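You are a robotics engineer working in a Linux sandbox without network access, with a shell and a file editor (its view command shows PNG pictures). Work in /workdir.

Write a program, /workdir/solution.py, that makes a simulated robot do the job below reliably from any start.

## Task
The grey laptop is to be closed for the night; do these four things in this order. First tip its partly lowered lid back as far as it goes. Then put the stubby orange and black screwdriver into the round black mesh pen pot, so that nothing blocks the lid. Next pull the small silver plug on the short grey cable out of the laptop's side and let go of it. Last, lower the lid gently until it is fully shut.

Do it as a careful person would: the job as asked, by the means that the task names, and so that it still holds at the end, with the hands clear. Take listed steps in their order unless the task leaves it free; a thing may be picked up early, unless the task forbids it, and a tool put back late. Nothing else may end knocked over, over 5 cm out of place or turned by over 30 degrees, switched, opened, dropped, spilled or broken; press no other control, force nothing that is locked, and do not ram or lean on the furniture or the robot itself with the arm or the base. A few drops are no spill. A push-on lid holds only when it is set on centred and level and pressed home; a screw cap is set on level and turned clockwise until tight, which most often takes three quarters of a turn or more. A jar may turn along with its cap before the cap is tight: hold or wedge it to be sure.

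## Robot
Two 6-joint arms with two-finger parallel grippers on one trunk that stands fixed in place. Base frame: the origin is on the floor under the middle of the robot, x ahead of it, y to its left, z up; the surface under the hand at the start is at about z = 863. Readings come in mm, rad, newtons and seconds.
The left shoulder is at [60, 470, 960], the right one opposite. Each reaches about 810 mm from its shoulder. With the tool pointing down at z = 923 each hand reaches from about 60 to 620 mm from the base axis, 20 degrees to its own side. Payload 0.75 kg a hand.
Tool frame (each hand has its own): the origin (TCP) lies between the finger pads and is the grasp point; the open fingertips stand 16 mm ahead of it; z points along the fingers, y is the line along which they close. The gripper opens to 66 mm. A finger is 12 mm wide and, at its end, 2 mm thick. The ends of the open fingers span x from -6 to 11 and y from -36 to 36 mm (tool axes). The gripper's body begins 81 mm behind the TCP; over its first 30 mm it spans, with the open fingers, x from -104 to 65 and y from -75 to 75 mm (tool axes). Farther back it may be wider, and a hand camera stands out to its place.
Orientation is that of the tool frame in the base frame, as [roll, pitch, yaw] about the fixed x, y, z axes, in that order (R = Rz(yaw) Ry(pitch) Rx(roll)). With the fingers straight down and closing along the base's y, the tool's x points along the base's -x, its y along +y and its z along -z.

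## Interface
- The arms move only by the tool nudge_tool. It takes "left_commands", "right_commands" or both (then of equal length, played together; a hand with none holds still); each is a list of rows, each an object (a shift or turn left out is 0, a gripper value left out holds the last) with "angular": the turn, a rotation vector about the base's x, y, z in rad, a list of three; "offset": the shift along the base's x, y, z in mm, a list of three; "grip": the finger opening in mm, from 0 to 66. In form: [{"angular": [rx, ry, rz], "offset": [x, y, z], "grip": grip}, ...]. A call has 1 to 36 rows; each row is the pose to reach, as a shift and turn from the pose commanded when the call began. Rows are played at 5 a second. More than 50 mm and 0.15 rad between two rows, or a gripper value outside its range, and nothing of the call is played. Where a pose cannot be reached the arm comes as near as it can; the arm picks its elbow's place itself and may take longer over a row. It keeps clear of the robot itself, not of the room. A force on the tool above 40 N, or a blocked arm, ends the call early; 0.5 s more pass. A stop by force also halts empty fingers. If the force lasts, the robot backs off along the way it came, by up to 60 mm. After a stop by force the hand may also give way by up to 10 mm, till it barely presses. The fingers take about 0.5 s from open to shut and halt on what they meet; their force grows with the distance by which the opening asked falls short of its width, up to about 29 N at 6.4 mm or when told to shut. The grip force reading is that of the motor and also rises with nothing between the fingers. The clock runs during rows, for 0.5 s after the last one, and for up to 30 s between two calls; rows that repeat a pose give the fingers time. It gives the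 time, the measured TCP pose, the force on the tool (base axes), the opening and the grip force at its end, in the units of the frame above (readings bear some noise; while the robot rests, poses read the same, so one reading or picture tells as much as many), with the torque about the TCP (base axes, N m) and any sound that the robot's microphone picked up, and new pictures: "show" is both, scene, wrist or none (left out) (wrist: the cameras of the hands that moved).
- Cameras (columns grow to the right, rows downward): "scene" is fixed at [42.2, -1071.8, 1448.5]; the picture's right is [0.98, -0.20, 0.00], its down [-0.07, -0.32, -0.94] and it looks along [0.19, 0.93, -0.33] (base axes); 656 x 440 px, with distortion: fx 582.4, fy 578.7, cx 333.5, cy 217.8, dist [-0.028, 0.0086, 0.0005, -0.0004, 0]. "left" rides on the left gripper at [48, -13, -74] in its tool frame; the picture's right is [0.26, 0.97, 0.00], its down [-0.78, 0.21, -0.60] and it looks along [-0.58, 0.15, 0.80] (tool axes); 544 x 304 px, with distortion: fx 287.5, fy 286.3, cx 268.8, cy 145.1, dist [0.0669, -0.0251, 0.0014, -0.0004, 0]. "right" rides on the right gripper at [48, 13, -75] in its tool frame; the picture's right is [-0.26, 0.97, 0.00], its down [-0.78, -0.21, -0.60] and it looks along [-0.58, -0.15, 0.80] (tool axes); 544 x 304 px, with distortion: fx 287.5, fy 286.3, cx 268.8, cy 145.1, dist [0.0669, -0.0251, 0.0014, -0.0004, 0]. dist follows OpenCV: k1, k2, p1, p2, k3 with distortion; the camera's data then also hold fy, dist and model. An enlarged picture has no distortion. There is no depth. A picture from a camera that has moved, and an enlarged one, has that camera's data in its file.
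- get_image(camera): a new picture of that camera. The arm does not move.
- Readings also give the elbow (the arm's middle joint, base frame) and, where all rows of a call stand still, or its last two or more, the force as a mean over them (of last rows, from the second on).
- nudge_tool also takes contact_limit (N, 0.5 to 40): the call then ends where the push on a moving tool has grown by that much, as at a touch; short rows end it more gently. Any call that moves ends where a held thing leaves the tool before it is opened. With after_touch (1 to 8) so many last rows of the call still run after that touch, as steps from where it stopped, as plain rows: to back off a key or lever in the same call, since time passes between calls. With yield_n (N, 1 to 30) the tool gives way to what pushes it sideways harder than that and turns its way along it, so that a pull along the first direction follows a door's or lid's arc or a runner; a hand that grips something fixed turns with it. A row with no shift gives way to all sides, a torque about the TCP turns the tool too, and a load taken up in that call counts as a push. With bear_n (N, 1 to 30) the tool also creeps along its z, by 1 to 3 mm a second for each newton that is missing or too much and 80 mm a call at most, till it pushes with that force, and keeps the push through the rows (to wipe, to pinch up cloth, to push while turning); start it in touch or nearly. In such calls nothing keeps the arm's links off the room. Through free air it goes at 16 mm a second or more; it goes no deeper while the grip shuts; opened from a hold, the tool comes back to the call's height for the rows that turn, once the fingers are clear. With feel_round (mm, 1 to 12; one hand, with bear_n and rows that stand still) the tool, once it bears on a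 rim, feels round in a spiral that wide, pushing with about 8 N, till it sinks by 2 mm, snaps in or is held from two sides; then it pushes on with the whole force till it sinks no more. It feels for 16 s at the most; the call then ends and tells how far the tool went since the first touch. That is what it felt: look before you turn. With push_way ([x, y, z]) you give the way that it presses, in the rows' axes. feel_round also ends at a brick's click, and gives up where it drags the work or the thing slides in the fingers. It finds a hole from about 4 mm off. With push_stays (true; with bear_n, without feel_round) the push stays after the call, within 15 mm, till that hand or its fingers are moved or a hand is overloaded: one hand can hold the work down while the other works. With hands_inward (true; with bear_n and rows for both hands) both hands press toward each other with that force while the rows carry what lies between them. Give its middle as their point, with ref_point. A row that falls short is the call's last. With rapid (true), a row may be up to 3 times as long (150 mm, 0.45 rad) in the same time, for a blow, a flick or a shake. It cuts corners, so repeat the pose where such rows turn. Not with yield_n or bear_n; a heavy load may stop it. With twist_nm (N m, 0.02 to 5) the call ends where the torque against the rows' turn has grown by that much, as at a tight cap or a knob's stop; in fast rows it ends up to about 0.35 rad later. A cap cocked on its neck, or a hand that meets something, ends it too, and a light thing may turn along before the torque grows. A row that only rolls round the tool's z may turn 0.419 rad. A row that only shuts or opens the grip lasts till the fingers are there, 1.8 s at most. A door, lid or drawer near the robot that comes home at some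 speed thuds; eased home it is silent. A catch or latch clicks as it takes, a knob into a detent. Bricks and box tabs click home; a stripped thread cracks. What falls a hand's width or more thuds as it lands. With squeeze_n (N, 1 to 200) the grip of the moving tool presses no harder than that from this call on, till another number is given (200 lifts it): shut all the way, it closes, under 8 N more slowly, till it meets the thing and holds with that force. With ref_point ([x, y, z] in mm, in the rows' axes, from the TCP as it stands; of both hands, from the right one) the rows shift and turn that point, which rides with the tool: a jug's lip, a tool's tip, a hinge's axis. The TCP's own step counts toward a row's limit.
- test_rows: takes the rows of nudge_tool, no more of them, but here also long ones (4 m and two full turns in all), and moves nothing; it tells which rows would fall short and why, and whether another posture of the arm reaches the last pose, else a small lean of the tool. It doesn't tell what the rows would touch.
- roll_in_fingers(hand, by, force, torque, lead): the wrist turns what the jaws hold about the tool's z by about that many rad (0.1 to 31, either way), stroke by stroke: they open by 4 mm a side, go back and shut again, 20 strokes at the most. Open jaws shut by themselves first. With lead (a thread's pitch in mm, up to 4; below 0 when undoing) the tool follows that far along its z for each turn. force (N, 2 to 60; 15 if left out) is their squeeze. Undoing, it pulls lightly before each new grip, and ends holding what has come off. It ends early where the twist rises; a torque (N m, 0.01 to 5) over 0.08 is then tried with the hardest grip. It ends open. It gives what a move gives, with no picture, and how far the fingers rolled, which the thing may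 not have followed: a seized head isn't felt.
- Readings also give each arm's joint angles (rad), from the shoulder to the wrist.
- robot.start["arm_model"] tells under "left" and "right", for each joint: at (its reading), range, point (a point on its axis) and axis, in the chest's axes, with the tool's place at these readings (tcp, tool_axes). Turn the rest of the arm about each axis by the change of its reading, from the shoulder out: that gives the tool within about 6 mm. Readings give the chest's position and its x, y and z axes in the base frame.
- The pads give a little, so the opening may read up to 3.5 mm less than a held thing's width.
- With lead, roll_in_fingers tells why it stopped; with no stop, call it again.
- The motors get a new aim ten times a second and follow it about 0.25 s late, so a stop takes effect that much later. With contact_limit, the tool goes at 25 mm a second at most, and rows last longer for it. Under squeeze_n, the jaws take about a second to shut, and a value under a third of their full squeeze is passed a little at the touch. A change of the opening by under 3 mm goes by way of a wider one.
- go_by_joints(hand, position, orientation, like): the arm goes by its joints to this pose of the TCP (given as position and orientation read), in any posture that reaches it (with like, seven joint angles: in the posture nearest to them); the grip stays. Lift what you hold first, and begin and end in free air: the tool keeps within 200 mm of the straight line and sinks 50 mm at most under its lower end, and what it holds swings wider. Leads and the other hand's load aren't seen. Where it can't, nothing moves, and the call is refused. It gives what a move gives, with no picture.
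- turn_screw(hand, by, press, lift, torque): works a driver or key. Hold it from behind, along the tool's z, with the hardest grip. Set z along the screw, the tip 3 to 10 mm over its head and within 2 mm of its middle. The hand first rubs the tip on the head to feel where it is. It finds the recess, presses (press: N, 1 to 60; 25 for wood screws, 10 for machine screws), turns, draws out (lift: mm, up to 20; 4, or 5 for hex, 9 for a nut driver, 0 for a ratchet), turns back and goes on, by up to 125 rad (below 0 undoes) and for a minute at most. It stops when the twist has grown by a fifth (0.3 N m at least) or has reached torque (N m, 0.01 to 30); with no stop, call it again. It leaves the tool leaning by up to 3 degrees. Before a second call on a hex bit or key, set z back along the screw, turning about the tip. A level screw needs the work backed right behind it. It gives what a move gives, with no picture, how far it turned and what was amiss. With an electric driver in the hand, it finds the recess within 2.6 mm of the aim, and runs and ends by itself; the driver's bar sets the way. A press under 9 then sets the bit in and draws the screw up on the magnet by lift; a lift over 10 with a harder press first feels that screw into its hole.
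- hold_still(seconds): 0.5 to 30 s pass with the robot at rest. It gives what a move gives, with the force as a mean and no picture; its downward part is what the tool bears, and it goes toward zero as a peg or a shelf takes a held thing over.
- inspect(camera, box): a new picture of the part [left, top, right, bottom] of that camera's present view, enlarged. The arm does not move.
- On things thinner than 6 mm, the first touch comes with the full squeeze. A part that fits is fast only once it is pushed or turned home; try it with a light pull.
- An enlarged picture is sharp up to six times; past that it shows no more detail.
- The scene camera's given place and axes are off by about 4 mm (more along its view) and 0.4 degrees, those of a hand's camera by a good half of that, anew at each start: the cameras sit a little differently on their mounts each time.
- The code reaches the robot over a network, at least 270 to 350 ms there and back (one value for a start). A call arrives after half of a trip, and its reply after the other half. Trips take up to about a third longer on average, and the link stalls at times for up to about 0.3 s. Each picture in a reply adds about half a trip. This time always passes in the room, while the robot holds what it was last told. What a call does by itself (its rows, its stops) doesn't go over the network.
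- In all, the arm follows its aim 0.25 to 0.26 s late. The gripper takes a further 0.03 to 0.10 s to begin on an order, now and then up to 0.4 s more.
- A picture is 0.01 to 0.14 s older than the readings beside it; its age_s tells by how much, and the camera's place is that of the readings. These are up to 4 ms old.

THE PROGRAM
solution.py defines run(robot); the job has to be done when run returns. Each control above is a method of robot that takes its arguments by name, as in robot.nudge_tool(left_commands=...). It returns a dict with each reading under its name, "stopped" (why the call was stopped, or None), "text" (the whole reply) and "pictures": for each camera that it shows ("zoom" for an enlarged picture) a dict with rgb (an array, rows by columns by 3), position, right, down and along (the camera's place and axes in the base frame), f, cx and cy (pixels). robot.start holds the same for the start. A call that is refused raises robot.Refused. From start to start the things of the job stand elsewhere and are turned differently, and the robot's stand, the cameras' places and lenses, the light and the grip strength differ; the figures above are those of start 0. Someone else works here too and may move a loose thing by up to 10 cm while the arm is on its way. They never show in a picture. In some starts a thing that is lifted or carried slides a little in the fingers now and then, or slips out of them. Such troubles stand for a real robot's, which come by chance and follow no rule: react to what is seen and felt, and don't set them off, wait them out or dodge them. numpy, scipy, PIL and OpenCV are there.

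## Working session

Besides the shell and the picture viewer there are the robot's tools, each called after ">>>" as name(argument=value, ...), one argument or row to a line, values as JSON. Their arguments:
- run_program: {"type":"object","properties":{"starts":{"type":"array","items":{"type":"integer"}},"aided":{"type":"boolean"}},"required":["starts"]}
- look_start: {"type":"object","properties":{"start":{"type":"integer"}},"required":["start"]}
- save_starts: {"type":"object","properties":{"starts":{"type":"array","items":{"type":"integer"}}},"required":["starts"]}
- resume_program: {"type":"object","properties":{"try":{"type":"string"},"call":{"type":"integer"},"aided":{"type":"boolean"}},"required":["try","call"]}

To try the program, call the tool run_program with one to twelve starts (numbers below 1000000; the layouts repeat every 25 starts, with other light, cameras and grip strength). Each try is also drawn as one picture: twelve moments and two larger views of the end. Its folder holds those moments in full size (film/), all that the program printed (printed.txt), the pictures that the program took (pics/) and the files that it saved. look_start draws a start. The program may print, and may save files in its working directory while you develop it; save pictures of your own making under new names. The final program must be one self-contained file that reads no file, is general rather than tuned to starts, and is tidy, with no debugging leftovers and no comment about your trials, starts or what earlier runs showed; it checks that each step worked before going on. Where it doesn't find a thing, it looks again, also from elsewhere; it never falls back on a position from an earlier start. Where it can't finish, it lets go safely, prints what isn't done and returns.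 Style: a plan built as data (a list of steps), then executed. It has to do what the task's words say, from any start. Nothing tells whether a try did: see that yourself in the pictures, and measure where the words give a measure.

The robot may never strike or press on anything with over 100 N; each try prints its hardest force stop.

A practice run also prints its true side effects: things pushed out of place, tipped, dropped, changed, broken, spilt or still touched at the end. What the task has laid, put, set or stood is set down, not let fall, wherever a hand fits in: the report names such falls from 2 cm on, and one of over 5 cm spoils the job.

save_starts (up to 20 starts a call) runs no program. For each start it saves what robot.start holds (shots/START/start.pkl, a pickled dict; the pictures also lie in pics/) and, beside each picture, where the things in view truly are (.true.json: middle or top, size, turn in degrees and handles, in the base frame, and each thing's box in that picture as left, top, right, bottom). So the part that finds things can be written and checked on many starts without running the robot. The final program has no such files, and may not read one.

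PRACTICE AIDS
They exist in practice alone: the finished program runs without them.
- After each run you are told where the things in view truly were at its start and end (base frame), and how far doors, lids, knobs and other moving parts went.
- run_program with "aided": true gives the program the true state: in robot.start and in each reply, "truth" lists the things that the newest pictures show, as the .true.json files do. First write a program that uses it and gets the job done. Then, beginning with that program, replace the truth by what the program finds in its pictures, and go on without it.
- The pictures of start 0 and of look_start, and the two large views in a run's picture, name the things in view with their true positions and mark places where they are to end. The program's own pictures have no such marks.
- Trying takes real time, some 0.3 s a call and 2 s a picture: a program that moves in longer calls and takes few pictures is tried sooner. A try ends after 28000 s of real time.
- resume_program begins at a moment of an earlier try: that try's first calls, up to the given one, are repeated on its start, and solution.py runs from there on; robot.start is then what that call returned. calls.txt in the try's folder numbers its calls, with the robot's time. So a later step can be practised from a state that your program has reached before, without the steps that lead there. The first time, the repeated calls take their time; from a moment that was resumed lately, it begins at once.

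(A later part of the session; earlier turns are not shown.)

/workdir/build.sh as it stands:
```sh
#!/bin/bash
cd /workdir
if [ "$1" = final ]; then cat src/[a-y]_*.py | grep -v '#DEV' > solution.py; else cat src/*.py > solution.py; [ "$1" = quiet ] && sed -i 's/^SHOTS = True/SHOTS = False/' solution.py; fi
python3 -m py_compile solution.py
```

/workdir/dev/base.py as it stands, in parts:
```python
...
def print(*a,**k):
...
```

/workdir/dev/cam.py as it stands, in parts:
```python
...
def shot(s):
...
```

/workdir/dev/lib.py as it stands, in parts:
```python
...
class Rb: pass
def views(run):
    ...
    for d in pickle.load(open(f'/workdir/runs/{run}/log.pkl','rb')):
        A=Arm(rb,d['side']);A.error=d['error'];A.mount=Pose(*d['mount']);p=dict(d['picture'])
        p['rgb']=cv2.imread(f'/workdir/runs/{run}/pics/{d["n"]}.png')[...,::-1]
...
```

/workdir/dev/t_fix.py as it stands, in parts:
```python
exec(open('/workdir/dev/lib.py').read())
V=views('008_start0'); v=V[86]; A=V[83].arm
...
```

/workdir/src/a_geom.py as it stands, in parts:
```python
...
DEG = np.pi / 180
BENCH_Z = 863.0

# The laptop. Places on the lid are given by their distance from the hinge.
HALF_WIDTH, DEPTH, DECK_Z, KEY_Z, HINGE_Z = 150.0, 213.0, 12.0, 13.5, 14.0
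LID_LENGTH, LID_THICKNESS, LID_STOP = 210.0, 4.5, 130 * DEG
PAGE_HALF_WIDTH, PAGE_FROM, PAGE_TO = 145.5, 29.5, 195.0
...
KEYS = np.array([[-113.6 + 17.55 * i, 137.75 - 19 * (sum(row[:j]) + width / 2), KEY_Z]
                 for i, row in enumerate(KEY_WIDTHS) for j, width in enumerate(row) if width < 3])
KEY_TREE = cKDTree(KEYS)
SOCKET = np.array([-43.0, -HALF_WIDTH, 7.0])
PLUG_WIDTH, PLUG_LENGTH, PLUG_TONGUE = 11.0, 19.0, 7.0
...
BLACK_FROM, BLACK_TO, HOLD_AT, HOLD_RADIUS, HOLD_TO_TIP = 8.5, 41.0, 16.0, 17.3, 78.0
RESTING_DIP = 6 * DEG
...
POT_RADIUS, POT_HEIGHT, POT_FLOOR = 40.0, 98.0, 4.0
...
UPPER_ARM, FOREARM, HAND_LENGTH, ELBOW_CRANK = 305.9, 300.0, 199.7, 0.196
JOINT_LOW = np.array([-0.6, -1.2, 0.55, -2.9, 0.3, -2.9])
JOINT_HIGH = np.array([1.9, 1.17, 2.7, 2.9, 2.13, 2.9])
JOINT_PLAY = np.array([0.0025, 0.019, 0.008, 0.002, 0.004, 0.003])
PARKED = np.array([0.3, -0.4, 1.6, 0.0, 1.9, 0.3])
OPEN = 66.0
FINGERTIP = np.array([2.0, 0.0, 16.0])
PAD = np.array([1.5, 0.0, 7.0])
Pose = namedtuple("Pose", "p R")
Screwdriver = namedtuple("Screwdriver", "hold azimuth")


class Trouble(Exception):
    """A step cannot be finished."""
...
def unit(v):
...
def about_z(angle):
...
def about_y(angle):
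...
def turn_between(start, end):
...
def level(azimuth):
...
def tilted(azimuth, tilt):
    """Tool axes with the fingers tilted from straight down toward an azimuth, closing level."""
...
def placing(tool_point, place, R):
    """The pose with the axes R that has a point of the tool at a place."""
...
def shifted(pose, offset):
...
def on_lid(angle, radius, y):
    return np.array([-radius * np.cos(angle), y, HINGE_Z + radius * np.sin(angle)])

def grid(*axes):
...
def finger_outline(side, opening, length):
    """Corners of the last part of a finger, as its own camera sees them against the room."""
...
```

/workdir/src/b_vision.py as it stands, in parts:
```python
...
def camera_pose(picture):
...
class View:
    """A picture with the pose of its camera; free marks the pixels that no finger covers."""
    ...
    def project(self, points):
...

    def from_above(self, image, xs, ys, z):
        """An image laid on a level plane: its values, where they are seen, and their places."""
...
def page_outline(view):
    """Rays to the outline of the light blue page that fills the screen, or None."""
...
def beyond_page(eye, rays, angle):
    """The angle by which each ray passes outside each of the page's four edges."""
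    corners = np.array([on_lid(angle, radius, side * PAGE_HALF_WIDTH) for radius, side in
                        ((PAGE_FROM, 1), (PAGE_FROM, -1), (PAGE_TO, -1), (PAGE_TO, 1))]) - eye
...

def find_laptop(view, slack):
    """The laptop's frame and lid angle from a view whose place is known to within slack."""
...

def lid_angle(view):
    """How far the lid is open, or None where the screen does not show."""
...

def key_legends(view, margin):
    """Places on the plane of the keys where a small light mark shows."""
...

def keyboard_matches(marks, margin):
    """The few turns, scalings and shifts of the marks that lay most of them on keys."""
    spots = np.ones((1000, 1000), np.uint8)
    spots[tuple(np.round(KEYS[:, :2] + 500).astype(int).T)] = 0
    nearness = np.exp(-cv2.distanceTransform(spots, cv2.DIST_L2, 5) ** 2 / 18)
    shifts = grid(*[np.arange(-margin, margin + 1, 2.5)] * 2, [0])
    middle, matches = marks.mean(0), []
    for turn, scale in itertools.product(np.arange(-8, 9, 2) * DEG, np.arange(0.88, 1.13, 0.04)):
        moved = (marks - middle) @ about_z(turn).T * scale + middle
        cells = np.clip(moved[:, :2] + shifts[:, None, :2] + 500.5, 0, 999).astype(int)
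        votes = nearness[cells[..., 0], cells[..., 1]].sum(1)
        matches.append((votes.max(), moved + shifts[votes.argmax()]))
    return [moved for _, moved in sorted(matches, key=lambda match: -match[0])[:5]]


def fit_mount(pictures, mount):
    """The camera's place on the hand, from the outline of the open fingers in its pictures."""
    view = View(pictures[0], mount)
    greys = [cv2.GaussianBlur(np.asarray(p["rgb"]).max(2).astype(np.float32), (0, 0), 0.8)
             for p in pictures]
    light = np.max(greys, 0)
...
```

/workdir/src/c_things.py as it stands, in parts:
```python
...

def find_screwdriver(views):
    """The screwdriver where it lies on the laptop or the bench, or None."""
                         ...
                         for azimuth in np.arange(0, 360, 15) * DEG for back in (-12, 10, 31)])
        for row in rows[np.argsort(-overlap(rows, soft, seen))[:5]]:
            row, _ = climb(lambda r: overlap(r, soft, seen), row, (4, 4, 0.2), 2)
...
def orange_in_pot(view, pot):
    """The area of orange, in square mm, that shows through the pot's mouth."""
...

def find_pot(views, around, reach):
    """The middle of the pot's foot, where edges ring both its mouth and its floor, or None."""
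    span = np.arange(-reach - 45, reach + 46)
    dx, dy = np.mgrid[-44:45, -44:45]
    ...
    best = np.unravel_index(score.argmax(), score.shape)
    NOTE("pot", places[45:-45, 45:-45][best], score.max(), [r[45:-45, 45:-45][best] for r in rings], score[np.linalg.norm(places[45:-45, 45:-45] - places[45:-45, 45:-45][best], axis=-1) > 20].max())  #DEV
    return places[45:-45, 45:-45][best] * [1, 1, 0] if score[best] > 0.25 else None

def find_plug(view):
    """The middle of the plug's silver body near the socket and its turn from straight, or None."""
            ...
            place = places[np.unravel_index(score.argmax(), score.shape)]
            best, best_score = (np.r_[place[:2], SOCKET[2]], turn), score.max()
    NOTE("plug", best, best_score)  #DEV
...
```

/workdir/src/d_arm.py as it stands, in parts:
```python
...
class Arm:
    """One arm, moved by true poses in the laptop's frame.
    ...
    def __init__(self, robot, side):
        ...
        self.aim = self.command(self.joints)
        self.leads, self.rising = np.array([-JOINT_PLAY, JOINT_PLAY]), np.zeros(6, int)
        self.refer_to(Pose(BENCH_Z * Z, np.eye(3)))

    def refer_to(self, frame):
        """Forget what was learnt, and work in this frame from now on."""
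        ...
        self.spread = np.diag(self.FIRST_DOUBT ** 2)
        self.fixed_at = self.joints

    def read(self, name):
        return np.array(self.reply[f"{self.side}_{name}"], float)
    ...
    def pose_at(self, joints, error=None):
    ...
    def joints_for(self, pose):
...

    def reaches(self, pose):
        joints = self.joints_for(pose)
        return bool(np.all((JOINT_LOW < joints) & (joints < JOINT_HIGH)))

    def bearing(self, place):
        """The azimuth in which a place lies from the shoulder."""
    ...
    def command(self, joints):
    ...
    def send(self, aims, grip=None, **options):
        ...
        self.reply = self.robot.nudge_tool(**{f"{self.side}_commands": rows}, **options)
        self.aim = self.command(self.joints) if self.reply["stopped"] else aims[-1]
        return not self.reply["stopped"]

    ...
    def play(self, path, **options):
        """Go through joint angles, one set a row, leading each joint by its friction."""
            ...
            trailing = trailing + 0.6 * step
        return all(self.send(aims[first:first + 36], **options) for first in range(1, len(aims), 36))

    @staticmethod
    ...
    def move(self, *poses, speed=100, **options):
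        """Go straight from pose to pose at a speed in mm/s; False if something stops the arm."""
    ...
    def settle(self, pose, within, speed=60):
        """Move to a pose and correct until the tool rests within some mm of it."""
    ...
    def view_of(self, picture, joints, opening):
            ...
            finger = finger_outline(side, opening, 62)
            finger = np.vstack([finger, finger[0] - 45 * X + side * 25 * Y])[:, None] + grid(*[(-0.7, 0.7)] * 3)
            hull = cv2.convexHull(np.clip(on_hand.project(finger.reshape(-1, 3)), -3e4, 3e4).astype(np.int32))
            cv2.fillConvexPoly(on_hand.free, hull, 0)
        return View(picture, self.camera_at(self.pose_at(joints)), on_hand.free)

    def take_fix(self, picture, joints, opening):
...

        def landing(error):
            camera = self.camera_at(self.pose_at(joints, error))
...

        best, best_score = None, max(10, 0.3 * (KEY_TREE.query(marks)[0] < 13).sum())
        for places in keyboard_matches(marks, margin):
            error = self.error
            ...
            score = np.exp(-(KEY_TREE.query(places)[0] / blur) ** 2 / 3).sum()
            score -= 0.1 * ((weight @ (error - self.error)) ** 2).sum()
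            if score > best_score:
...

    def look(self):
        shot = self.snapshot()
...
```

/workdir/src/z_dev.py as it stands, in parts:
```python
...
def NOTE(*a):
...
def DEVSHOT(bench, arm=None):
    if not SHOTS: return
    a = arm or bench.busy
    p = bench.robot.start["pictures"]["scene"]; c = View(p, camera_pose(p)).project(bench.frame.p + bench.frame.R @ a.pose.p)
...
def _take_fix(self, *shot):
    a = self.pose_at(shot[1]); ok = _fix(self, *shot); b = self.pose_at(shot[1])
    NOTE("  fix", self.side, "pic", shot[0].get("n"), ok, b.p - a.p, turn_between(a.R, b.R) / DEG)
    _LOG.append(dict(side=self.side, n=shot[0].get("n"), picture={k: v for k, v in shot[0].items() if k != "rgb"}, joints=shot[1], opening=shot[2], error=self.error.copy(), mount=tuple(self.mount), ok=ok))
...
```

View /tmp/m.png

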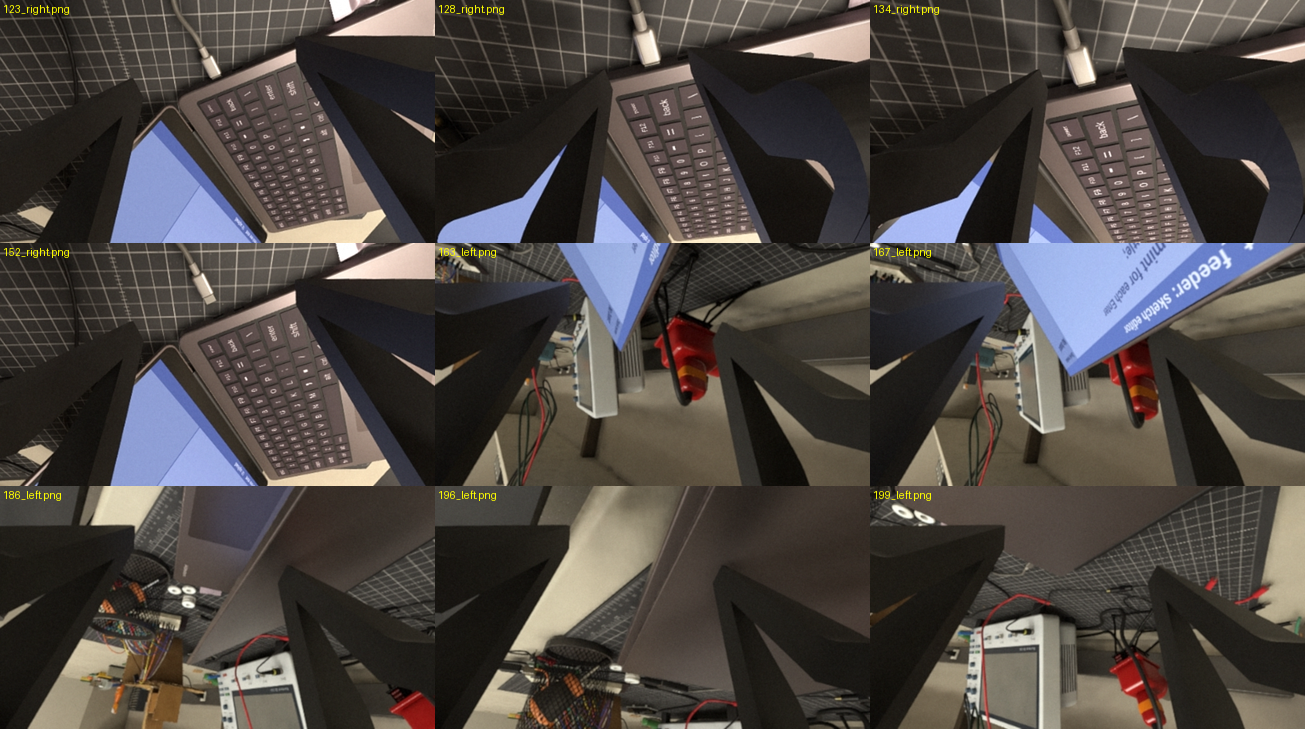

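```bash
cd /workdir && python3 - <<'E'
def sub(f,a,b,new):
    s=open(f).read(); i=s.index(a); j=s.index(b,i) if b else len(s); open(f,'w').write(s[:i]+new+s[j:])
def rep(f,a,b):
    s=open(f).read(); assert a in s,a; open(f,'w').write(s.replace(a,b))
G,V,T,A='src/a_geom.py','src/b_vision.py','src/c_things.py','src/d_arm.py'
rep(G,'''JOINT_LOW = np.array([-0.6, -1.2, 0.55, -2.9, 0.3, -2.9])
JOINT_HIGH = np.array([1.9, 1.17, 2.7, 2.9, 2.13, 2.9])''','''JOINT_LOW = np.array([-0.7, -1.3, 0.33, -3.02, 0.2, -3.02])
JOINT_HIGH = np.array([2.0, 1.21, 2.8, 3.02, 2.19, 3.02])
JOINT_SPARE = np.array([0.1, 0.04, 0.22, 0.12, 0.06, 0.12])''')
rep(G,'''    return np.array([-radius * np.cos(angle), y, HINGE_Z + radius * np.sin(angle)])''','''    return np.stack(np.broadcast_arrays(-radius * np.cos(angle), y, HINGE_Z + radius * np.sin(angle)), -1)''')
sub(V,'    corners = np.array([on_lid(angle, radius, side','def find_laptop','''    corners = on_lid(np.asarray(angle)[..., None], np.array([PAGE_FROM, PAGE_FROM, PAGE_TO, PAGE_TO]),
                     PAGE_HALF_WIDTH * np.array([1, -1, -1, 1])) - eye
    return rays @ unit(np.cross(corners, np.roll(corners, -1, -2))).swapaxes(-1, -2)


''')
sub(V,'def lid_angle','def key_legends','''def page_fit(eye, rays, angles, blur):
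    """For each lid angle, the share of the outline that lies on the page's edges."""
    misfit = beyond_page(eye, rays, angles).max(-1) + 0.1 * DEG
    return np.exp(-(misfit / blur) ** 2 / 2).mean(-1)


def lid_angle(view):
    """How far the lid is open, or None where the screen does not show it plainly."""
    rays = page_outline(view)
    if rays is None:
        return None
    angles = np.arange(10, 145, 0.25) * DEG
    fits = page_fit(view.pose.p, rays, angles, 0.4 * DEG)
    best = angles[fits.argmax()]
    NOTE("  lid fit", best / DEG, fits.max(), fits[abs(angles - best) > 6 * DEG].max())  #DEV
    return best if fits.max() > fits[abs(angles - best) > 6 * DEG].max() + 0.12 else None


''')
sub(V,'def keyboard_matches','def fit_mount','''def keyboard_matches(marks, margin):
    """A few different ways to turn, scale and shift the marks so that most lie on keys."""
    spots = np.ones((1000, 1000), np.uint8)
    spots[tuple(np.round(KEYS[:, :2] + 500).astype(int).T)] = 0
    nearness = np.exp(-cv2.distanceTransform(spots, cv2.DIST_L2, 5) ** 2 / 18)
    shifts = grid(*[np.arange(-margin, margin + 1, 2.5)] * 2, [0])
    middle = marks.mean(0)
    shapes = [(marks - middle) @ about_z(turn).T * scale + middle
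              for turn, scale in grid(np.arange(-8, 9, 2) * DEG, np.arange(0.88, 1.13, 0.04))]
    cells = (np.clip(shape[:, :2] + shifts[:, None, :2] + 500.5, 0, 999).astype(int) for shape in shapes)
    votes = np.array([nearness[cell[..., 0], cell[..., 1]].sum(1) for cell in cells])
    matches = [marks]
    for _ in range(margin // 9):
        shape, shift = np.unravel_index(votes.argmax(), votes.shape)
        matches.append(shapes[shape] + shifts[shift])
        votes[:, np.linalg.norm(shifts - shifts[shift], axis=1) < 9] = 0
    return matches


''')
rep(T,'def find_screwdriver(views):','def find_screwdriver(views, expected=None):')
rep(T,'''        for row in rows[np.argsort''','''        if expected:
            rows = np.vstack([rows, [*expected.hold[:2], expected.azimuth]])
        for row in rows[np.argsort''')
rep(A,'''    def reaches(self, pose):
        joints = self.joints_for(pose)
        return bool(np.all((JOINT_LOW < joints) & (joints < JOINT_HIGH)))''','''    def reaches(self, pose, spare=JOINT_SPARE):
        joints = self.joints_for(pose)
        return bool(np.all((JOINT_LOW + spare < joints) & (joints < JOINT_HIGH - spare)))''')
rep(A,'''        self.leads, self.rising = np.array([-JOINT_PLAY, JOINT_PLAY]), np.zeros(6, int)
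''','''        self.leads, self.rising = np.array([-JOINT_PLAY, JOINT_PLAY]), np.zeros(6, int)
        self.aim_is_guessed = False
''')
rep(A,'''        self.fixed_at = self.joints

''','''        self.fixed_at, self.surveyed = self.joints, False

''')
rep(A,'''        self.aim = self.command(self.joints) if self.reply["stopped"] else aims[-1]
''','''        self.aim = aims[-1]
        if self.reply["stopped"]:
            self.aim, self.aim_is_guessed = self.command(self.joints), True
''')
rep(A,'''        return all(self.send(aims[first:first + 36], **options) for first in range(1, len(aims), 36))
''','''        if not all(self.send(aims[first:first + 36], **options) for first in range(1, len(aims), 36)):
            return False
        if self.aim_is_guessed:
            self.aim, self.aim_is_guessed = self.command(self.joints + lead), False
        return True
''')
rep(A,'''        def landing(error):''','''        outline = page_outline(view)

        def page_agreement(error):
            camera = self.camera_at(self.pose_at(joints, error))
            angles = np.arange(30, 140, 2) * DEG
            return page_fit(camera.p, outline @ view.pose.R @ camera.R.T, angles, DEG).max()

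        def landing(error):''')
rep(A,'''        best, best_score = None, max(10, 0.3 * (KEY_TREE.query(marks)[0] < 13).sum())
''','''        needed, fits = max(10, 0.3 * (KEY_TREE.query(marks)[0] < 13).sum()), []
''')
sub(A,'            score -= 0.1 *','    def look','''            score -= 0.2 * ((weight @ (error - self.error)) ** 2).sum()
            if score > needed:
                fits.append((score + (0 if outline is None else 15 * page_agreement(error)), fit))
        self.dbg = (needed, [(round(s), (landing(f.x) - marks).mean(0)[:2].round().tolist()) for s, f in fits])  #DEV
        if fits:
            fit = max(fits, key=lambda scored: scored[0])[1]
            self.error, self.spread, self.fixed_at = fit.x, np.linalg.inv(fit.jac.T @ fit.jac), joints
        return bool(fits)

''')
rep(A,'''        return View(picture, self.camera_at(self.pose_at(joints)), on_hand.free)''','''        if self.load is not None:
            cover(on_hand, self.load.hold + (HOLD_RADIUS + 5) * unit(grid(*[(-1, -0.3, 0.3, 1)] * 3))
                  + np.array([-8, 30])[:, None, None] * self.load.axis)
        return View(picture, self.camera_at(self.pose_at(joints)), on_hand.free)''')
sub(A,'            finger = np.vstack([finger, finger[0]','        if self.load is not None','''            cover(on_hand, np.vstack([finger, finger[0] - 45 * X + side * 25 * Y])[:, None] + grid(*[(-0.7, 0.7)] * 3))
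''')
rep(A,'cover(on_hand, ','on_hand.cover(')
rep(A,'        self.aim_is_guessed = False\n','        self.aim_is_guessed, self.load = False, None\n')
rep(V,'''    def from_above(''','''    def cover(self, points):
        """Mark what a convex body hides as not free."""
        pixels = np.clip(self.project(points).reshape(-1, 2), -3e4, 3e4).astype(np.int32)
        cv2.fillConvexPoly(self.free, cv2.convexHull(pixels), 0)

    def from_above(''')
rep(G,'''Screwdriver = namedtuple("Screwdriver", "hold azimuth")
''','''Screwdriver = namedtuple("Screwdriver", "hold azimuth")
Load = namedtuple("Load", "hold axis")
''')
rep('src/z_dev.py','turn_between(a.R, b.R) / DEG)','turn_between(a.R, b.R) / DEG, getattr(self, "dbg", ""))')
rep('src/z_dev.py','ok=ok))','ok=ok, load=self.load and tuple(self.load), spread=self.spread.copy()))')
rep('dev/lib.py',"p=dict(d['picture'])","p=dict(d['picture']);A.load=d.get('load') and Load(*d['load']);A.spread=d.get('spread',A.spread);A.fixed_at=d['joints']")
open('dev/ed.py','w').write('''import os; os.chdir('/workdir')
def sub(f,a,b,new):
    s=open(f).read(); i=s.index(a); j=s.index(b,i) if b else len(s); open(f,'w').write(s[:i]+new+s[j:])
def rep(f,a,b):
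    s=open(f).read(); assert a in s,a; open(f,'w').write(s.replace(a,b))
G,V,T,A,B,J,D='src/a_geom.py','src/b_vision.py','src/c_things.py','src/d_arm.py','src/e_bench.py','src/f_job.py','src/z_dev.py'
''')
E
rm src/e_job.py
cat > src/e_bench.py <<'E'


# ---------------------------------------------------------------- the workplace

HAND_BODY = np.vstack([grid([-104, -70], [-30, 0, 30], [-81, -115, -150]),
                       grid([-35, 0, 35], [-75, -38, 0, 38, 75], [-81, -115]),
                       grid([65], [-35, 0, 35], [-81, -115]),
                       grid([-35, 35], [-40, 40], [-150, -190, -230])])
FINGERS = np.vstack([finger_outline(side, OPEN, length) for side in (1, -1) for length in (30, 65)])
BODY_MARGIN, FINGER_MARGIN, UNSURVEYED_MARGIN = 22.0, 10.0, 15.0
APRON_FRONT, APRON_SIDE, APRON_HEIGHT, CLUTTER_HEIGHT = 170.0, 90.0, 18.0, 90.0


class Bench:
    """The robot, what is known of the things before it, and safe ways to move among them."""

    def __init__(self, robot):
        self.robot = robot
        self.left, self.right = Arm(robot, "left"), Arm(robot, "right")
        self.frame = self.lid = self.pot = None
        self.out = {self.left, self.right}

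    def clearance(self, arm, pose, working=False):
        """The room in mm that the hand has to spare; working fingers may go down to the deck."""
        load = [] if arm.load is None else [arm.load.hold + length * arm.load.axis for length in (35, HOLD_TO_TIP)]
        points = pose.p + np.vstack([HAND_BODY, FINGERS, *load]) @ pose.R.T
        is_body = np.arange(len(points)) < len(HAND_BODY)
        x, y, z = points.T
        inside = np.minimum(x + DEPTH, HALF_WIDTH + APRON_SIDE - abs(y))
        off_pot = np.inf
        if self.pot is not None:
            inside = np.minimum(x + DEPTH + APRON_FRONT, HALF_WIDTH + APRON_SIDE - abs(y))
            off_pot = np.maximum(np.hypot(x - self.pot[0], y - self.pot[1]) - POT_RADIUS, z - POT_HEIGHT)
        off_bench = np.maximum(np.minimum(inside, z - APRON_HEIGHT), z - CLUTTER_HEIGHT)
        off_bench[working & ~is_body] = np.inf
        radius = np.clip((z - HINGE_Z) * np.sin(self.lid) - x * np.cos(self.lid), 0, LID_LENGTH)
        off_lid = np.linalg.norm(points - on_lid(self.lid, radius, np.clip(y, -HALF_WIDTH, HALF_WIDTH)), axis=1)
        room = np.minimum(np.minimum(off_bench, off_pot), off_lid - LID_THICKNESS)
        return (room - np.where(is_body, BODY_MARGIN, FINGER_MARGIN)).min() - (0 if arm.surveyed else UNSURVEYED_MARGIN)

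    def route(self, arm, end):
        """Joint angles on a clear way to a pose, with no more of a detour than needed, or None."""
        start, routes = arm.pose, []
        top = max(start.p[2], end.p[2])
        detours = [[shifted(pose, (top + rise - pose.p[2]) * Z - back * X) for pose in (start, end)]
                   for rise, back in sorted(grid((0, 30, 60, 100, 150), (0, 55, 110)), key=sum)]
        for detour in [[]] + detours:
            if not all(map(arm.reaches, detour)):
                continue
            stops, path = [start, *detour, end], []
            for first, second in zip(stops, stops[1:]):
                low, high = arm.joints_for(first), arm.joints_for(second)
                count = int(max(abs(high - low).max() / 0.11, np.linalg.norm(second.p - first.p) / 30)) + 1
                path += list(np.linspace(low, high, count + 1)[1:])
            room = np.array([self.clearance(arm, arm.pose_at(joints)) for joints in path])
            room[:3] -= min(self.clearance(arm, start), 0)
            room[-3:] -= min(self.clearance(arm, end), 0)
            if room.min() > -1:
                return path
            routes.append((room.min(), path))
        room, path = max(routes, key=lambda route: route[0])
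        return path if room > -FINGER_MARGIN / 2 else None

    def travel(self, arm, pose):
        """Take a hand to a pose, with the other out of the way; False if something stops it."""
        for other in self.out - {arm}:
            self.park(other)
        self.out = {arm}
        return self.follow(arm, pose)

    def follow(self, arm, pose):
        path = self.route(arm, pose)
        if path is None:
            raise Trouble(f"the {arm.side} arm has no clear way")
        return arm.play(path)

    def park(self, arm):
        if not self.follow(arm, arm.pose_at(PARKED)):
            raise Trouble(f"the {arm.side} arm is blocked")
        self.out.discard(arm)

    def go_see(self, arm, target, distance, lean, azimuth):
        """Bring a hand's camera to bear on a place, from as near that direction as it can."""
        past_fingers, past_load = [-0.37, -0.1 * arm.sign, 0.93], [-0.22, -0.52 * arm.sign, 0.83]
        sight = arm.mount.p + distance * unit(past_fingers if arm.load is None else past_load)
        changes = grid(np.arange(-120, 121, 15) * DEG, np.arange(-16, 41, 8) * DEG)
        for swing, tip in sorted(changes, key=lambda change: np.hypot(change[0], 2 * change[1])):
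            pose = placing(sight, target, tilted(azimuth + swing, lean + tip - 22 * DEG))
            if arm.reaches(pose) and self.clearance(arm, pose) > 0 and self.route(arm, pose):
                return self.travel(arm, pose)
        return False

    def survey(self, arm, vantages):
        return [arm.look() for vantage in vantages if self.go_see(arm, *vantage)]

    def get_bearings(self, arm):
        """Look at the keyboard until the arm knows how its camera sits and where its hand is."""
        for distance in (250, 200, 300):
            if arm.surveyed:
                return
            vantages = [([x, 0, KEY_Z], distance - nearer, lean * DEG, arm.sign * azimuth * DEG)
                        for x, nearer, lean, azimuth in ((-95, 0, 42, 20), (-80, 20, 52, 55), (-40, 0, 50, 5))]
            shots = [arm.snapshot() for vantage in vantages if self.go_see(arm, *vantage)]
            arm.mount = fit_mount([self.robot.start["pictures"][arm.side]] + [shot[0] for shot in shots], arm.mount)
            arm.surveyed = sum(arm.take_fix(*shot) for shot in shots) >= 2
        if not arm.surveyed:
            raise Trouble(f"the {arm.side} camera does not find the keyboard")

    def locate_laptop(self):
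        """Find the screen with the scene camera, else with the hands' cameras from several places."""
        def scene():
            return self.robot.get_image(camera="scene")["pictures"]["scene"], 8

        def pictures():
            yield scene()
            for arm in (self.right, self.left):
                arm.refer_to(BENCH)
                arm.play(np.linspace(arm.joints, PARKED, 15))
            yield scene()
            for arm in (self.right, self.left):
                for y, azimuth in ((-250, 45), (-150, 30), (-80, 15), (-150, 0)):
                    arm.move(Pose(np.array([200, arm.sign * y, 300]), tilted(arm.sign * azimuth * DEG, 35 * DEG)), speed=150)
                    self.out.add(arm)
                    yield arm.snapshot()[0], 20
                    yield scene()
                arm.play(np.linspace(arm.joints, PARKED, 15))

        for picture, slack in pictures():
            found = find_laptop(View(picture, camera_pose(picture)), slack)
            NOTE("laptop", found and (found[0].p, np.arctan2(found[0].R[1, 0], found[0].R[0, 0]) / DEG, found[1] / DEG))  #DEV
            if found:
                self.frame, self.lid = found[0], min(found[1], LID_STOP)
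                for arm in (self.right, self.left):
                    arm.refer_to(self.frame)
                return
        raise Trouble("the laptop's screen is not to be seen")

    def measure_lid(self):
        """Measure the lid's angle from the side; False where no open lid shows."""
        arm = self.left
        for vantages in (((52, 65), (45, 50)), ((58, 80), (40, 35))):
            views = self.survey(arm, [([-30, 30 * arm.sign, 20], 280, lean * DEG, arm.sign * azimuth * DEG)
                                      for lean, azimuth in vantages])
            angles = [angle for angle in map(lid_angle, views) if angle is not None]
            if angles:
                self.lid = min(np.mean(angles), LID_STOP)
                return True
        return False

    def stand_back(self):
        """Open and park the hands; where no clear way is known, lift the hand instead."""
        for arm in list(self.out):
            try:
                arm.grip(OPEN, squeeze_n=FULL_SQUEEZE)
                if self.frame is not None:
                    self.park(arm)
            except (Trouble, self.robot.Refused):
                arm.move(shifted(arm.pose, 40 * Z - 40 * arm.pose.R[:, 2]), speed=60)
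E
cat > src/f_job.py <<'E'


# ---------------------------------------------------------------- the lid

LID_TOUCH_Y, PUSH_RADIUS, HOOK_RADIUS = 80.0, 190.0, 188.0
PUSHER = FINGERTIP + 5 * X
HOOK = PUSHER + OPEN / 2 * Y


def lid_sweep(arm, contact, arc):
    """Poses that carry a point of the left hand along (angle, radius) pairs round the hinge."""
    poses = [placing(contact, on_lid(angle, radius, LID_TOUCH_Y),
                     tilted(-np.pi / 2, np.interp(angle / DEG, (0, 80, 125), (20, 32, 42)) * DEG))
             for angle, radius in arc]
    if not all(arm.reaches(pose, spare=0) for pose in poses):
        raise Trouble("the lid is out of reach")
    return poses


def tip_lid_back(bench, attempt):
    """Push the top of the screen along its arc with shut fingers, slowly at the end."""
    arm = bench.left
    bench.get_bearings(arm)
    before, end = bench.lid - 13 * DEG, LID_STOP + (1 + attempt) * DEG
    arc = [(angle, PUSH_RADIUS) for angle in np.linspace(before, end, 25)]
    above, *push, eased, away = lid_sweep(arm, PUSHER, [(before, 250), *arc, (end - 6 * DEG, 192), (end - 25 * DEG, 215)])
    if not bench.travel(arm, above):
        return
    arm.grip(1.5)
    if arm.move(*push[:-3], speed=60):
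        arm.move(*push[-3:], speed=20)
    NOTE("pushed", arm.pose.p - push[-1].p); DEVSHOT(bench, arm)  #DEV
    bench.lid = LID_STOP
    arm.move(shifted(arm.pose, eased.p - push[-1].p), speed=20)
    arm.move(shifted(arm.pose, away.p - eased.p))
    arm.grip(OPEN)


def lid_is_back(bench):
    if not bench.measure_lid():
        raise Trouble("the lid is not to be seen")
    return bench.lid > LID_STOP - 1.5 * DEG


def shut_lid(bench, attempt):
    """Hook the far finger over the lid's edge, draw it down, and ease it home."""
    arm = bench.left
    bench.get_bearings(arm)
    if bench.lid > 60 * DEG and not bench.measure_lid():
        raise Trouble("the lid is not to be seen")
    home = (LID_THICKNESS - 5 - 3 * attempt) / HOOK_RADIUS
    angles = np.r_[np.arange(bench.lid + 11 * DEG, 10 * DEG, -4 * DEG), 8 * DEG, home]
    radii = np.interp(angles / DEG, (90, 140), (HOOK_RADIUS, HOOK_RADIUS + 9))
    poses = lid_sweep(arm, HOOK, zip(angles, radii))
    above = shifted(poses[0], 60 * Z)
    if not (bench.travel(arm, above) and arm.settle(above, 3)):
        return
    if arm.move(*poses[:-1], speed=70):
        arm.move(poses[-1], speed=12)
    x, _, z = arm.pose.p + arm.pose.R @ HOOK
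    bench.lid = max(np.arctan2(z - HINGE_Z - LID_THICKNESS, -x), 0)
    NOTE("home", x, z); DEVSHOT(bench, arm)  #DEV
    arm.move(shifted(arm.pose, 70 * Z), speed=60)


def lid_is_shut(bench):
    """The finger came down to the height of a shut lid, and neither screen nor keys show."""
    arm = bench.left
    bench.go_see(arm, [-90, 0, KEY_Z], 290, 40 * DEG, -25 * DEG)
    if arm.take_fix(*arm.snapshot()) and bench.measure_lid():
        return False
    return bench.lid < DEG


# ---------------------------------------------------------------- the screwdriver

Grasp = namedtuple("Grasp", "arm tilt flip rest")
POT_LEAN, POT_SHIFT, LIFT = 24 * DEG, 10.0, 35.0
REST_X, HANDY_AZIMUTH = -178.0, 60 * DEG


def locate_pot(bench):
    """Look for the pot round the laptop, beginning on the side of the arm that is to fill it."""
    arm = bench.right
    for x, y in ((-230, -150), (-110, -230), (-280, -20), (-330, -200), (0, -230), (-260, 130)):
        place = [x, y, POT_HEIGHT / 2]
        views = bench.survey(arm, [(place, 290, 20 * DEG, arm.bearing(place) + swing * DEG) for swing in (-25, 25)])
        pot = find_pot(views, place, 130)
        if pot is not None:
            bench.pot = pot
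            return
    raise Trouble("the pen pot is not to be seen")


def look_into_pot(bench):
    """A fresh view down into the pot, which is sought anew if it has been moved."""
    arm = bench.right
    for _ in range(3):
        views = bench.survey(arm, [(bench.pot + 60 * Z, 250, 4 * DEG, arm.bearing(bench.pot))])
        was, pot = bench.pot, find_pot(views, bench.pot, 60)
        if pot is None:
            locate_pot(bench)
            continue
        bench.pot = pot
        if np.linalg.norm(pot - was) < 20:
            return views[0]
    raise Trouble("there is no view into the pen pot")


def locate_screwdriver(bench):
    """Search the laptop's deck, then the bench round it, with both hands' cameras."""
    searches = [(bench.right, -130, 0), (bench.right, -90, -80), (bench.left, -120, 70),
                (bench.right, -150, -210), (bench.right, -260, -60), (bench.left, -240, 100),
                (bench.left, -110, 220), (bench.right, -290, -190)]
    for arm, x, y in searches:
        bench.get_bearings(arm)
        place = [x, y, DECK_Z]
        views = bench.survey(arm, [(place, 290, 30 * DEG, arm.bearing(place) - arm.sign * swing * DEG) for swing in (0, 40)])
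        screwdriver = find_screwdriver(views) or find_screwdriver(views[-1:])
        if screwdriver:
            return screwdriver
    raise Trouble("the screwdriver is not to be seen")


def holding(grasp, screwdriver):
    return placing(PAD, screwdriver.hold, tilted(screwdriver.azimuth, grasp.tilt) @ about_z(grasp.flip))


def backed_off(pose, distance=60):
    return shifted(pose, distance * (0.25 * Z - 0.85 * pose.R[:, 2]))


def can_take(bench, grasp, screwdriver):
    pose = holding(grasp, screwdriver)
    poses = (pose, backed_off(pose), shifted(pose, LIFT * Z))
    return all(map(grasp.arm.reaches, poses)) and all(bench.clearance(grasp.arm, p, working=True) > 0 for p in poses)


def way_into_pot(bench, grasp, coming_from):
    """Poses that lower the screwdriver tip first and leaning, till the fingers near the rim."""
    arm, ways = grasp.arm, []
    upended = grasp._replace(tilt=grasp.tilt + RESTING_DIP + POT_LEAN - np.pi / 2)
    depth = np.interp(-upended.tilt / DEG, (0, 20, 30, 40, 50), (17, 15, 9, 3, -2))
    for azimuth in np.arange(0, 360, 15) * DEG:
        way = [holding(upended, Screwdriver(bench.pot - back * level(azimuth) + (POT_HEIGHT + height) * Z, azimuth))
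               for back, height in ((28, 95), (28, 55), (POT_SHIFT, 25), (POT_SHIFT, -depth))]
        if all(map(arm.reaches, way)) and bench.clearance(arm, way[0]) > 0:
            joints = arm.joints_for(way[0])
            ways.append((np.linalg.norm(joints - arm.joints_for(coming_from)) + abs(joints[5]) / 2, way))
    return min(ways, key=lambda way: way[0])[1] if ways else None


def grasp_for_pot(bench, screwdriver):
    """A hold from behind the butt, which lets the screwdriver be stood in the pot, or None."""
    for tilt, flip in grid(np.array([38, 44, 33]) * DEG, (0, np.pi)):
        grasp = Grasp(bench.right, tilt, flip, None)
        if can_take(bench, grasp, screwdriver) and way_into_pot(bench, grasp, holding(grasp, screwdriver)):
            return grasp
    return None


def grasp_for_turning(bench, screwdriver):
    """A hold from above, and a rest beside the keys that suits grasp_for_pot or comes nearer to it."""
    places = [np.array([REST_X, y, DECK_Z + HOLD_RADIUS]) for y in (85, 50, 15, -85)]
    rests = [Screwdriver(place, HANDY_AZIMUTH + off * DEG) for place in places for off in (0, -20, 20, -40, -60, 50, -100)]
    handy = [rest for rest in rests
             if all(grasp_for_pot(bench, rest._replace(azimuth=rest.azimuth + off)) for off in (-0.15, 0.15))]
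    to_turn = (HANDY_AZIMUTH - screwdriver.azimuth + np.pi) % (2 * np.pi) - np.pi
    halfway = [Screwdriver(place, screwdriver.azimuth + share * to_turn) for share in (0.6, 0.4) for place in places]
    for rests, tilt in itertools.product((handy, halfway), np.array([0, 12, -12, 24, -24, 36, -36, 48, -48]) * DEG):
        for rest, arm, flip in itertools.product(rests, (bench.right, bench.left), (0, np.pi)):
            grasp = Grasp(arm, tilt, flip, rest)
            if can_take(bench, grasp, screwdriver) and can_take(bench, grasp, rest):
                return grasp
    return None


def holds_screwdriver(arm):
    if not 22 < arm.opening < 40:
        arm.load = None
    return arm.load is not None


def pick_up(bench, grasp, screwdriver):
    """Close in with a fresh look at each stop, take it off the keys lightly, then grip it hard."""
    arm = grasp.arm
    pick = holding(grasp, screwdriver)
    if not bench.travel(arm, backed_off(pick)):
        return False
    for distance, allowed in ((45, 30), (0, 10)):
        screwdriver = find_screwdriver([arm.look()], screwdriver)
        if screwdriver is None:
            return False
        planned, pick = pick, holding(grasp, screwdriver)
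        strayed = np.linalg.norm(pick.p - planned.p) + 40 * np.linalg.norm(turn_between(planned.R, pick.R))
        if strayed > allowed or not arm.reaches(pick, spare=0) or not arm.settle(backed_off(pick, distance), 2):
            return False
    NOTE("at pick", arm.pose.p - pick.p); DEVSHOT(bench, arm)  #DEV
    arm.grip(46)
    arm.grip(0, squeeze_n=6)
    arm.load = Load(PAD, about_z(screwdriver.azimuth) @ about_y(RESTING_DIP) @ X @ pick.R)
    if holds_screwdriver(arm):
        arm.move(shifted(arm.pose, 6 * Z), speed=30)
        arm.grip(0, squeeze_n=FULL_SQUEEZE)
        arm.move(shifted(pick, LIFT * Z), speed=60)
        DEVSHOT(bench, arm)  #DEV
    return holds_screwdriver(arm)


def let_go(arm, opening):
    arm.grip(opening, squeeze_n=FULL_SQUEEZE)
    arm.load = None
    arm.move(backed_off(arm.pose), speed=60)
    arm.grip(OPEN)


def lay_down(bench, grasp, rest):
    arm, down = grasp.arm, holding(grasp, rest)
    for _ in range(2):
        if holds_screwdriver(arm) and bench.travel(arm, shifted(down, LIFT * Z)):
            arm.settle(shifted(down, 10 * Z), 3)
            arm.move(shifted(down, -Z), speed=20)
            DEVSHOT(bench, arm)  #DEV
            break
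    let_go(arm, 56)


def lower_into_pot(bench, grasp):
    """Go down into the pot while it is seen to stay in place; True once the tip is at its floor."""
    arm = grasp.arm
    way = way_into_pot(bench, grasp, arm.pose)
    if way is None:
        raise Trouble("the pen pot is out of reach")
    if not bench.travel(arm, way[0]):
        return False
    for pose in way[1:]:
        DEVSHOT(bench)  #DEV
        if not (holds_screwdriver(arm) and find_pot([arm.look()], bench.pot, 6, 0.15) is not None and arm.move(pose, speed=40)):
            arm.move(shifted(arm.pose, (way[0].p[2] - arm.pose.p[2]) * Z), speed=60)
            return False
    NOTE("in pot", arm.pose.p - way[3].p); DEVSHOT(bench, arm)  #DEV
    return True


def carry_to_pot(bench, grasp):
    for _ in range(3):
        look_into_pot(bench)
        if not holds_screwdriver(grasp.arm) or lower_into_pot(bench, grasp):
            let_go(grasp.arm, 41)
            return
    raise Trouble("the screwdriver does not go into the pen pot")


def stow_screwdriver(bench, attempt):
    """Take the screwdriver by its butt, after turning it round if need be, and stand it in the pot."""
    bench.get_bearings(bench.right)
    if bench.pot is None:
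        locate_pot(bench)
    for _ in range(6):
        screwdriver = locate_screwdriver(bench)
        grasp = grasp_for_pot(bench, screwdriver) or grasp_for_turning(bench, screwdriver)
        if grasp is None:
            raise Trouble("the screwdriver lies where no hand can take it")
        NOTE("grasp", grasp.arm.side, grasp.tilt / DEG, grasp.flip, grasp.rest)  #DEV
        bench.get_bearings(grasp.arm)
        if not pick_up(bench, grasp, screwdriver):
            let_go(grasp.arm, OPEN)
            continue
        try:
            if grasp.rest is None:
                carry_to_pot(bench, grasp)
                return
            lay_down(bench, grasp, grasp.rest)
        finally:
            if holds_screwdriver(grasp.arm):
                lay_down(bench, grasp, screwdriver)


def screwdriver_is_stowed(bench):
    area = orange_in_pot(look_into_pot(bench), bench.pot)
    NOTE("orange in pot", area)  #DEV
    return area > 120


# ---------------------------------------------------------------- the plug

PLUG_GAP, PULL = 24.0, 30.0


def plug_grasp(arm, plug):
    """The most upright pose in reach with the fingertips astride the plug, just off the bench."""
    tips = np.vstack([finger_outline(side, PLUG_GAP, 0) for side in (1, -1)])
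    for lean, tilt in ((0, 10), (4, 12), (8, 15), (12, 20), (16, 25), (20, 28), (25, 30)):
        R = about_y(-lean * DEG) @ tilted(np.pi / 2, tilt * DEG)
        height = 0.5 - (tips @ R.T)[:, 2].min()
        pad = FINGERTIP + Z * (plug[2] - height - (R @ FINGERTIP)[2]) / R[2, 2]
        pose = placing(pad, plug - 2.5 * Y, R)
        if all(map(arm.reaches, (pose, backed_off(pose), shifted(pose, -PULL * Y)))):
            return pose
    raise Trouble("the plug is out of reach")


def locate_plug(bench):
    arm = bench.right
    bench.get_bearings(arm)
    for distance, lean, azimuth in ((190, 25, 80), (170, 35, 50), (220, 20, 20)):
        for view in bench.survey(arm, [(SOCKET - 22 * Y, distance, lean * DEG, azimuth * DEG)]):
            plug = find_plug(view)
            if plug:
                return plug
    raise Trouble("the plug is not to be seen")


def is_out(plug):
    front = plug.middle + PLUG_LENGTH / 2 * level(plug.turn + np.pi / 2)
    return np.linalg.norm(front - SOCKET) > PLUG_TONGUE + 6


def pull_plug(bench, attempt):
    """Pinch the plug's body from above, draw it straight out and leave it on the bench."""
    arm = bench.right
    plug = locate_plug(bench)
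    if is_out(plug) or not bench.travel(arm, backed_off(plug_grasp(arm, plug.middle))):
        return
    arm.grip(PLUG_GAP + 10)
    for distance in (30, 14):
        arm.settle(backed_off(plug_grasp(arm, plug.middle), distance), 2)
        plug = find_plug(arm.look()) or plug
    arm.grip(PLUG_GAP)
    grasp = shifted(plug_grasp(arm, plug.middle), -attempt * Z)
    arm.settle(grasp, 1.5, speed=25)
    NOTE("at plug", arm.pose.p - grasp.p, grasp.R[:, 2]); DEVSHOT(bench, arm)  #DEV
    if abs(arm.grip(0) - PLUG_WIDTH + 1) < 4:
        DEVSHOT(bench, arm)  #DEV
        arm.move(shifted(arm.pose, -PULL * Y), speed=15)
        NOTE("pulled", arm.pose.p - grasp.p, arm.opening); DEVSHOT(bench, arm)  #DEV
    let_go(arm, PLUG_GAP)


def plug_is_out(bench):
    return is_out(locate_plug(bench))


# ---------------------------------------------------------------- the plan

Step = namedtuple("Step", "name act is_done attempts")
PLAN = [
    Step("tip the lid back", tip_lid_back, lid_is_back, 3),
    Step("put the screwdriver into the pen pot", stow_screwdriver, screwdriver_is_stowed, 5),
    Step("pull the plug", pull_plug, plug_is_out, 4),
    Step("shut the lid", shut_lid, lid_is_shut, 3),
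]


def carry_out(bench, step):
    """Do a step until its check holds; after trouble, look at everything afresh once."""
    troubled = False
    for attempt in range(step.attempts):
        NOTE("STEP", step.name, attempt)  #DEV
        try:
            if bench.frame is None:
                bench.locate_laptop()
            step.act(bench, attempt)
            if step.is_done(bench):
                return
        except Trouble:
            NOTE("TROUBLE", traceback.format_exc())  #DEV
            if troubled:
                raise
            troubled = True
            bench.stand_back()
            bench.frame = bench.pot = None
    raise Trouble("the check kept failing")


def run(robot):
    bench = Bench(robot)
    DEVBENCH(bench)  #DEV
    for number, step in enumerate(PLAN):
        try:
            carry_out(bench, step)
        except (Trouble, robot.Refused) as trouble:
            print(f"Stopped: {trouble}. Not done: {', '.join(left.name for left in PLAN[number:])}.")
            break
    bench.stand_back()
E
python3 - <<'E'
exec(open('/workdir/dev/ed.py').read())
rep(G,'BENCH_Z = 863.0\n','BENCH_Z = 863.0\n')
rep(G,'OPEN = 66.0','OPEN, FULL_SQUEEZE = 66.0, 200')
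rep(G,'Load = namedtuple("Load", "hold axis")\n','Load = namedtuple("Load", "hold axis")\nPlug = namedtuple("Plug", "middle turn")\nBENCH = Pose(BENCH_Z * Z, np.eye(3))\n')
rep(T,'(np.r_[place[:2], SOCKET[2]], turn), score','Plug(np.r_[place[:2], SOCKET[2]], turn), score')
rep(T,'def find_pot(views, around, reach):','def find_pot(views, around, reach, needed=0.25):')
rep(T,'if score[best] > 0.25 else','if score[best] > needed else')
rep(T,'''    span = np.arange(-reach - 45''','''    if not views:
        return None
    span = np.arange(-reach - 45''')
rep(T,'axis=-1) > 20].max())','axis=-1) > 20].max(initial=0))')
rep(D,'a = arm or bench.busy','a = arm or list(bench.out)[0]')
E
./build.sh
cat > dev/t_cov.py <<'E'
exec(open('/workdir/dev/lib.py').read())
from multiprocessing import Pool
from collections import Counter
rb=Rb();rb.start=shot(0)[0]
def setq(A,q): A.reply=dict(A.reply); A.reply[A.side+'_joint angles']=np.insert(q,2,0)
def one(i):
    rng=np.random.default_rng(i); px=rng.choice([455,505]); py=rng.choice([16,66,116])
    B=Bench(rb);B.frame=Pose(np.array([px,py,863.]),about_z(23*DEG));B.lid=LID_STOP;B.pot=np.array([-259,-150,0.])
    for A in (B.left,B.right): A.refer_to(B.frame);A.surveyed=True;A.error[:6]+=rng.normal(size=6)*np.array([.7,.7,1,3,2,2])*DEG
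    while True:
        az=rng.uniform(-np.pi,np.pi); c=np.array([rng.uniform(-195,-45),rng.uniform(-130,130),30]); h=c-31*level(az)
        if h[0]<-25: break
    s=Screwdriver(h,az);o=[]
    for k in range(4):
        g=grasp_for_pot(B,s) or grasp_for_turning(B,s)
        if g is None: o.append('FAIL');break
        A=g.arm; setq(A,PARKED); p=holding(g,s)
        if not B.route(A,backed_off(p)): o.append('NOROUTE')
        setq(A,A.joints_for(shifted(p,LIFT*Z))); A.load=Load(PAD, about_z(s.azimuth) @ about_y(RESTING_DIP) @ X @ p.R)
        r=B.route(A,shifted(holding(g,g.rest),LIFT*Z) if g.rest else way_into_pot(B,g,A.pose)[0]); A.load=None
        if not r: o.append('NOROUTE2')
        elif g.rest and max(A.pose_at(q).p[2] for q in r)>130: o.append('high')
        o.append(A.side[0]+('P%d'%round(g.tilt/DEG)+'f'*int(g.flip>0) if g.rest is None else 'T%d'%g.rest.hold[1]))
        if g.rest is None: break
        s=g.rest
    return (px,py,h.round(),round(az/DEG)),' '.join(o)
t=time.time(); R=Pool().map(one,range(int(sys.argv[1])))
print(Counter(o for _,o in R).most_common(),time.time()-t)
for a,o in R:
    if 'FAIL' in o or 'NO' in o: print(a,o)
E
nproc; OMP_NUM_THREADS=1 python3 dev/t_cov.py 400
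```

```text
2
[('lT85 rP38', 166), ('rP38', 90), ('rT85 rP38', 46), ('FAIL', 36), ('rT15 lT85 rP38', 16), ('rT50 rP38', 16), ('rP33', 12), ('rT15 rP38', 7), ('rP44', 6), ('rT-85 lT85 rP38', 5)] 49.208887338638306
(505, 116, array([-40., -64.,  30.]), 104) FAIL
(455, 116, array([-32.,  47.,  30.]), 119) FAIL
(505, 66, array([ -29., -143.,   30.]), 140) FAIL
(505, 116, array([-117.,  -66.,   30.]), -163) FAIL
(505, 66, array([-31.,  32.,  30.]), 127) FAIL
(505, 16, array([-27., 152.,  30.]), -130) FAIL
(505, 116, array([-131.,  -92.,   30.]), 157) FAIL
(505, 66, array([ -42., -125.,   30.]), 107) FAIL
(455, 16, array([-39., -27.,  30.]), 106) FAIL
(455, 116, array([-37.,  69.,  30.]), 137) FAIL
(455, 116, array([-146., -146.,   30.]), 104) FAIL
(505, 66, array([-37.,  22.,  30.]), -117) FAIL
(505, 116, array([-137.,  -82.,   30.]), -32) FAIL
(505, 116, array([ -63., -155.,   30.]), 73) FAIL
(505, 66, array([-33.,  10.,  30.]), 134) FAIL
(455, 116, array([-29., 144.,  30.]), -136) FAIL
(505, 16, array([-32., -25.,  30.]), 123) FAIL
(455, 66, array([-31., -65.,  30.]), -138) FAIL
(455, 66, array([-205.,  -91.,   30.]), -53) FAIL
(505, 116, array([-41.,  90.,  30.]), 128) FAIL
(505, 116, array([ -40., -157.,   30.]), 104) FAIL
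(455, 116, array([-168., -106.,   30.]), 124) FAIL
(455, 116, array([-151., -111.,   30.]), 9) FAIL
(505, 66, array([-210., -107.,   30.]), 5) FAIL
(505, 66, array([-153.,  -68.,   30.]), -171) FAIL
(455, 116, array([-155.,  -99.,   30.]), 123) FAIL
(505, 116, array([-33.,  63.,  30.]), -118) FAIL
(505, 116, array([ -55., -133.,   30.]), 78) FAIL
(455, 116, array([-145.,  -90.,   30.]), -176) FAIL
(505, 116, array([-44., 114.,  30.]), -92) FAIL
(505, 116, array([-170., -143.,   30.]), 89) FAIL
(505, 116, array([-112.,  -94.,   30.]), -168) FAIL
(455, 116, array([ -95., -118.,   30.]), -177) FAIL
(505, 116, array([-82., -93.,  30.]), -177) FAIL
(505, 16, array([-42.,  36.,  30.]), -108) FAIL
(505, 116, array([-32., 100.,  30.]), -150) FAIL
```

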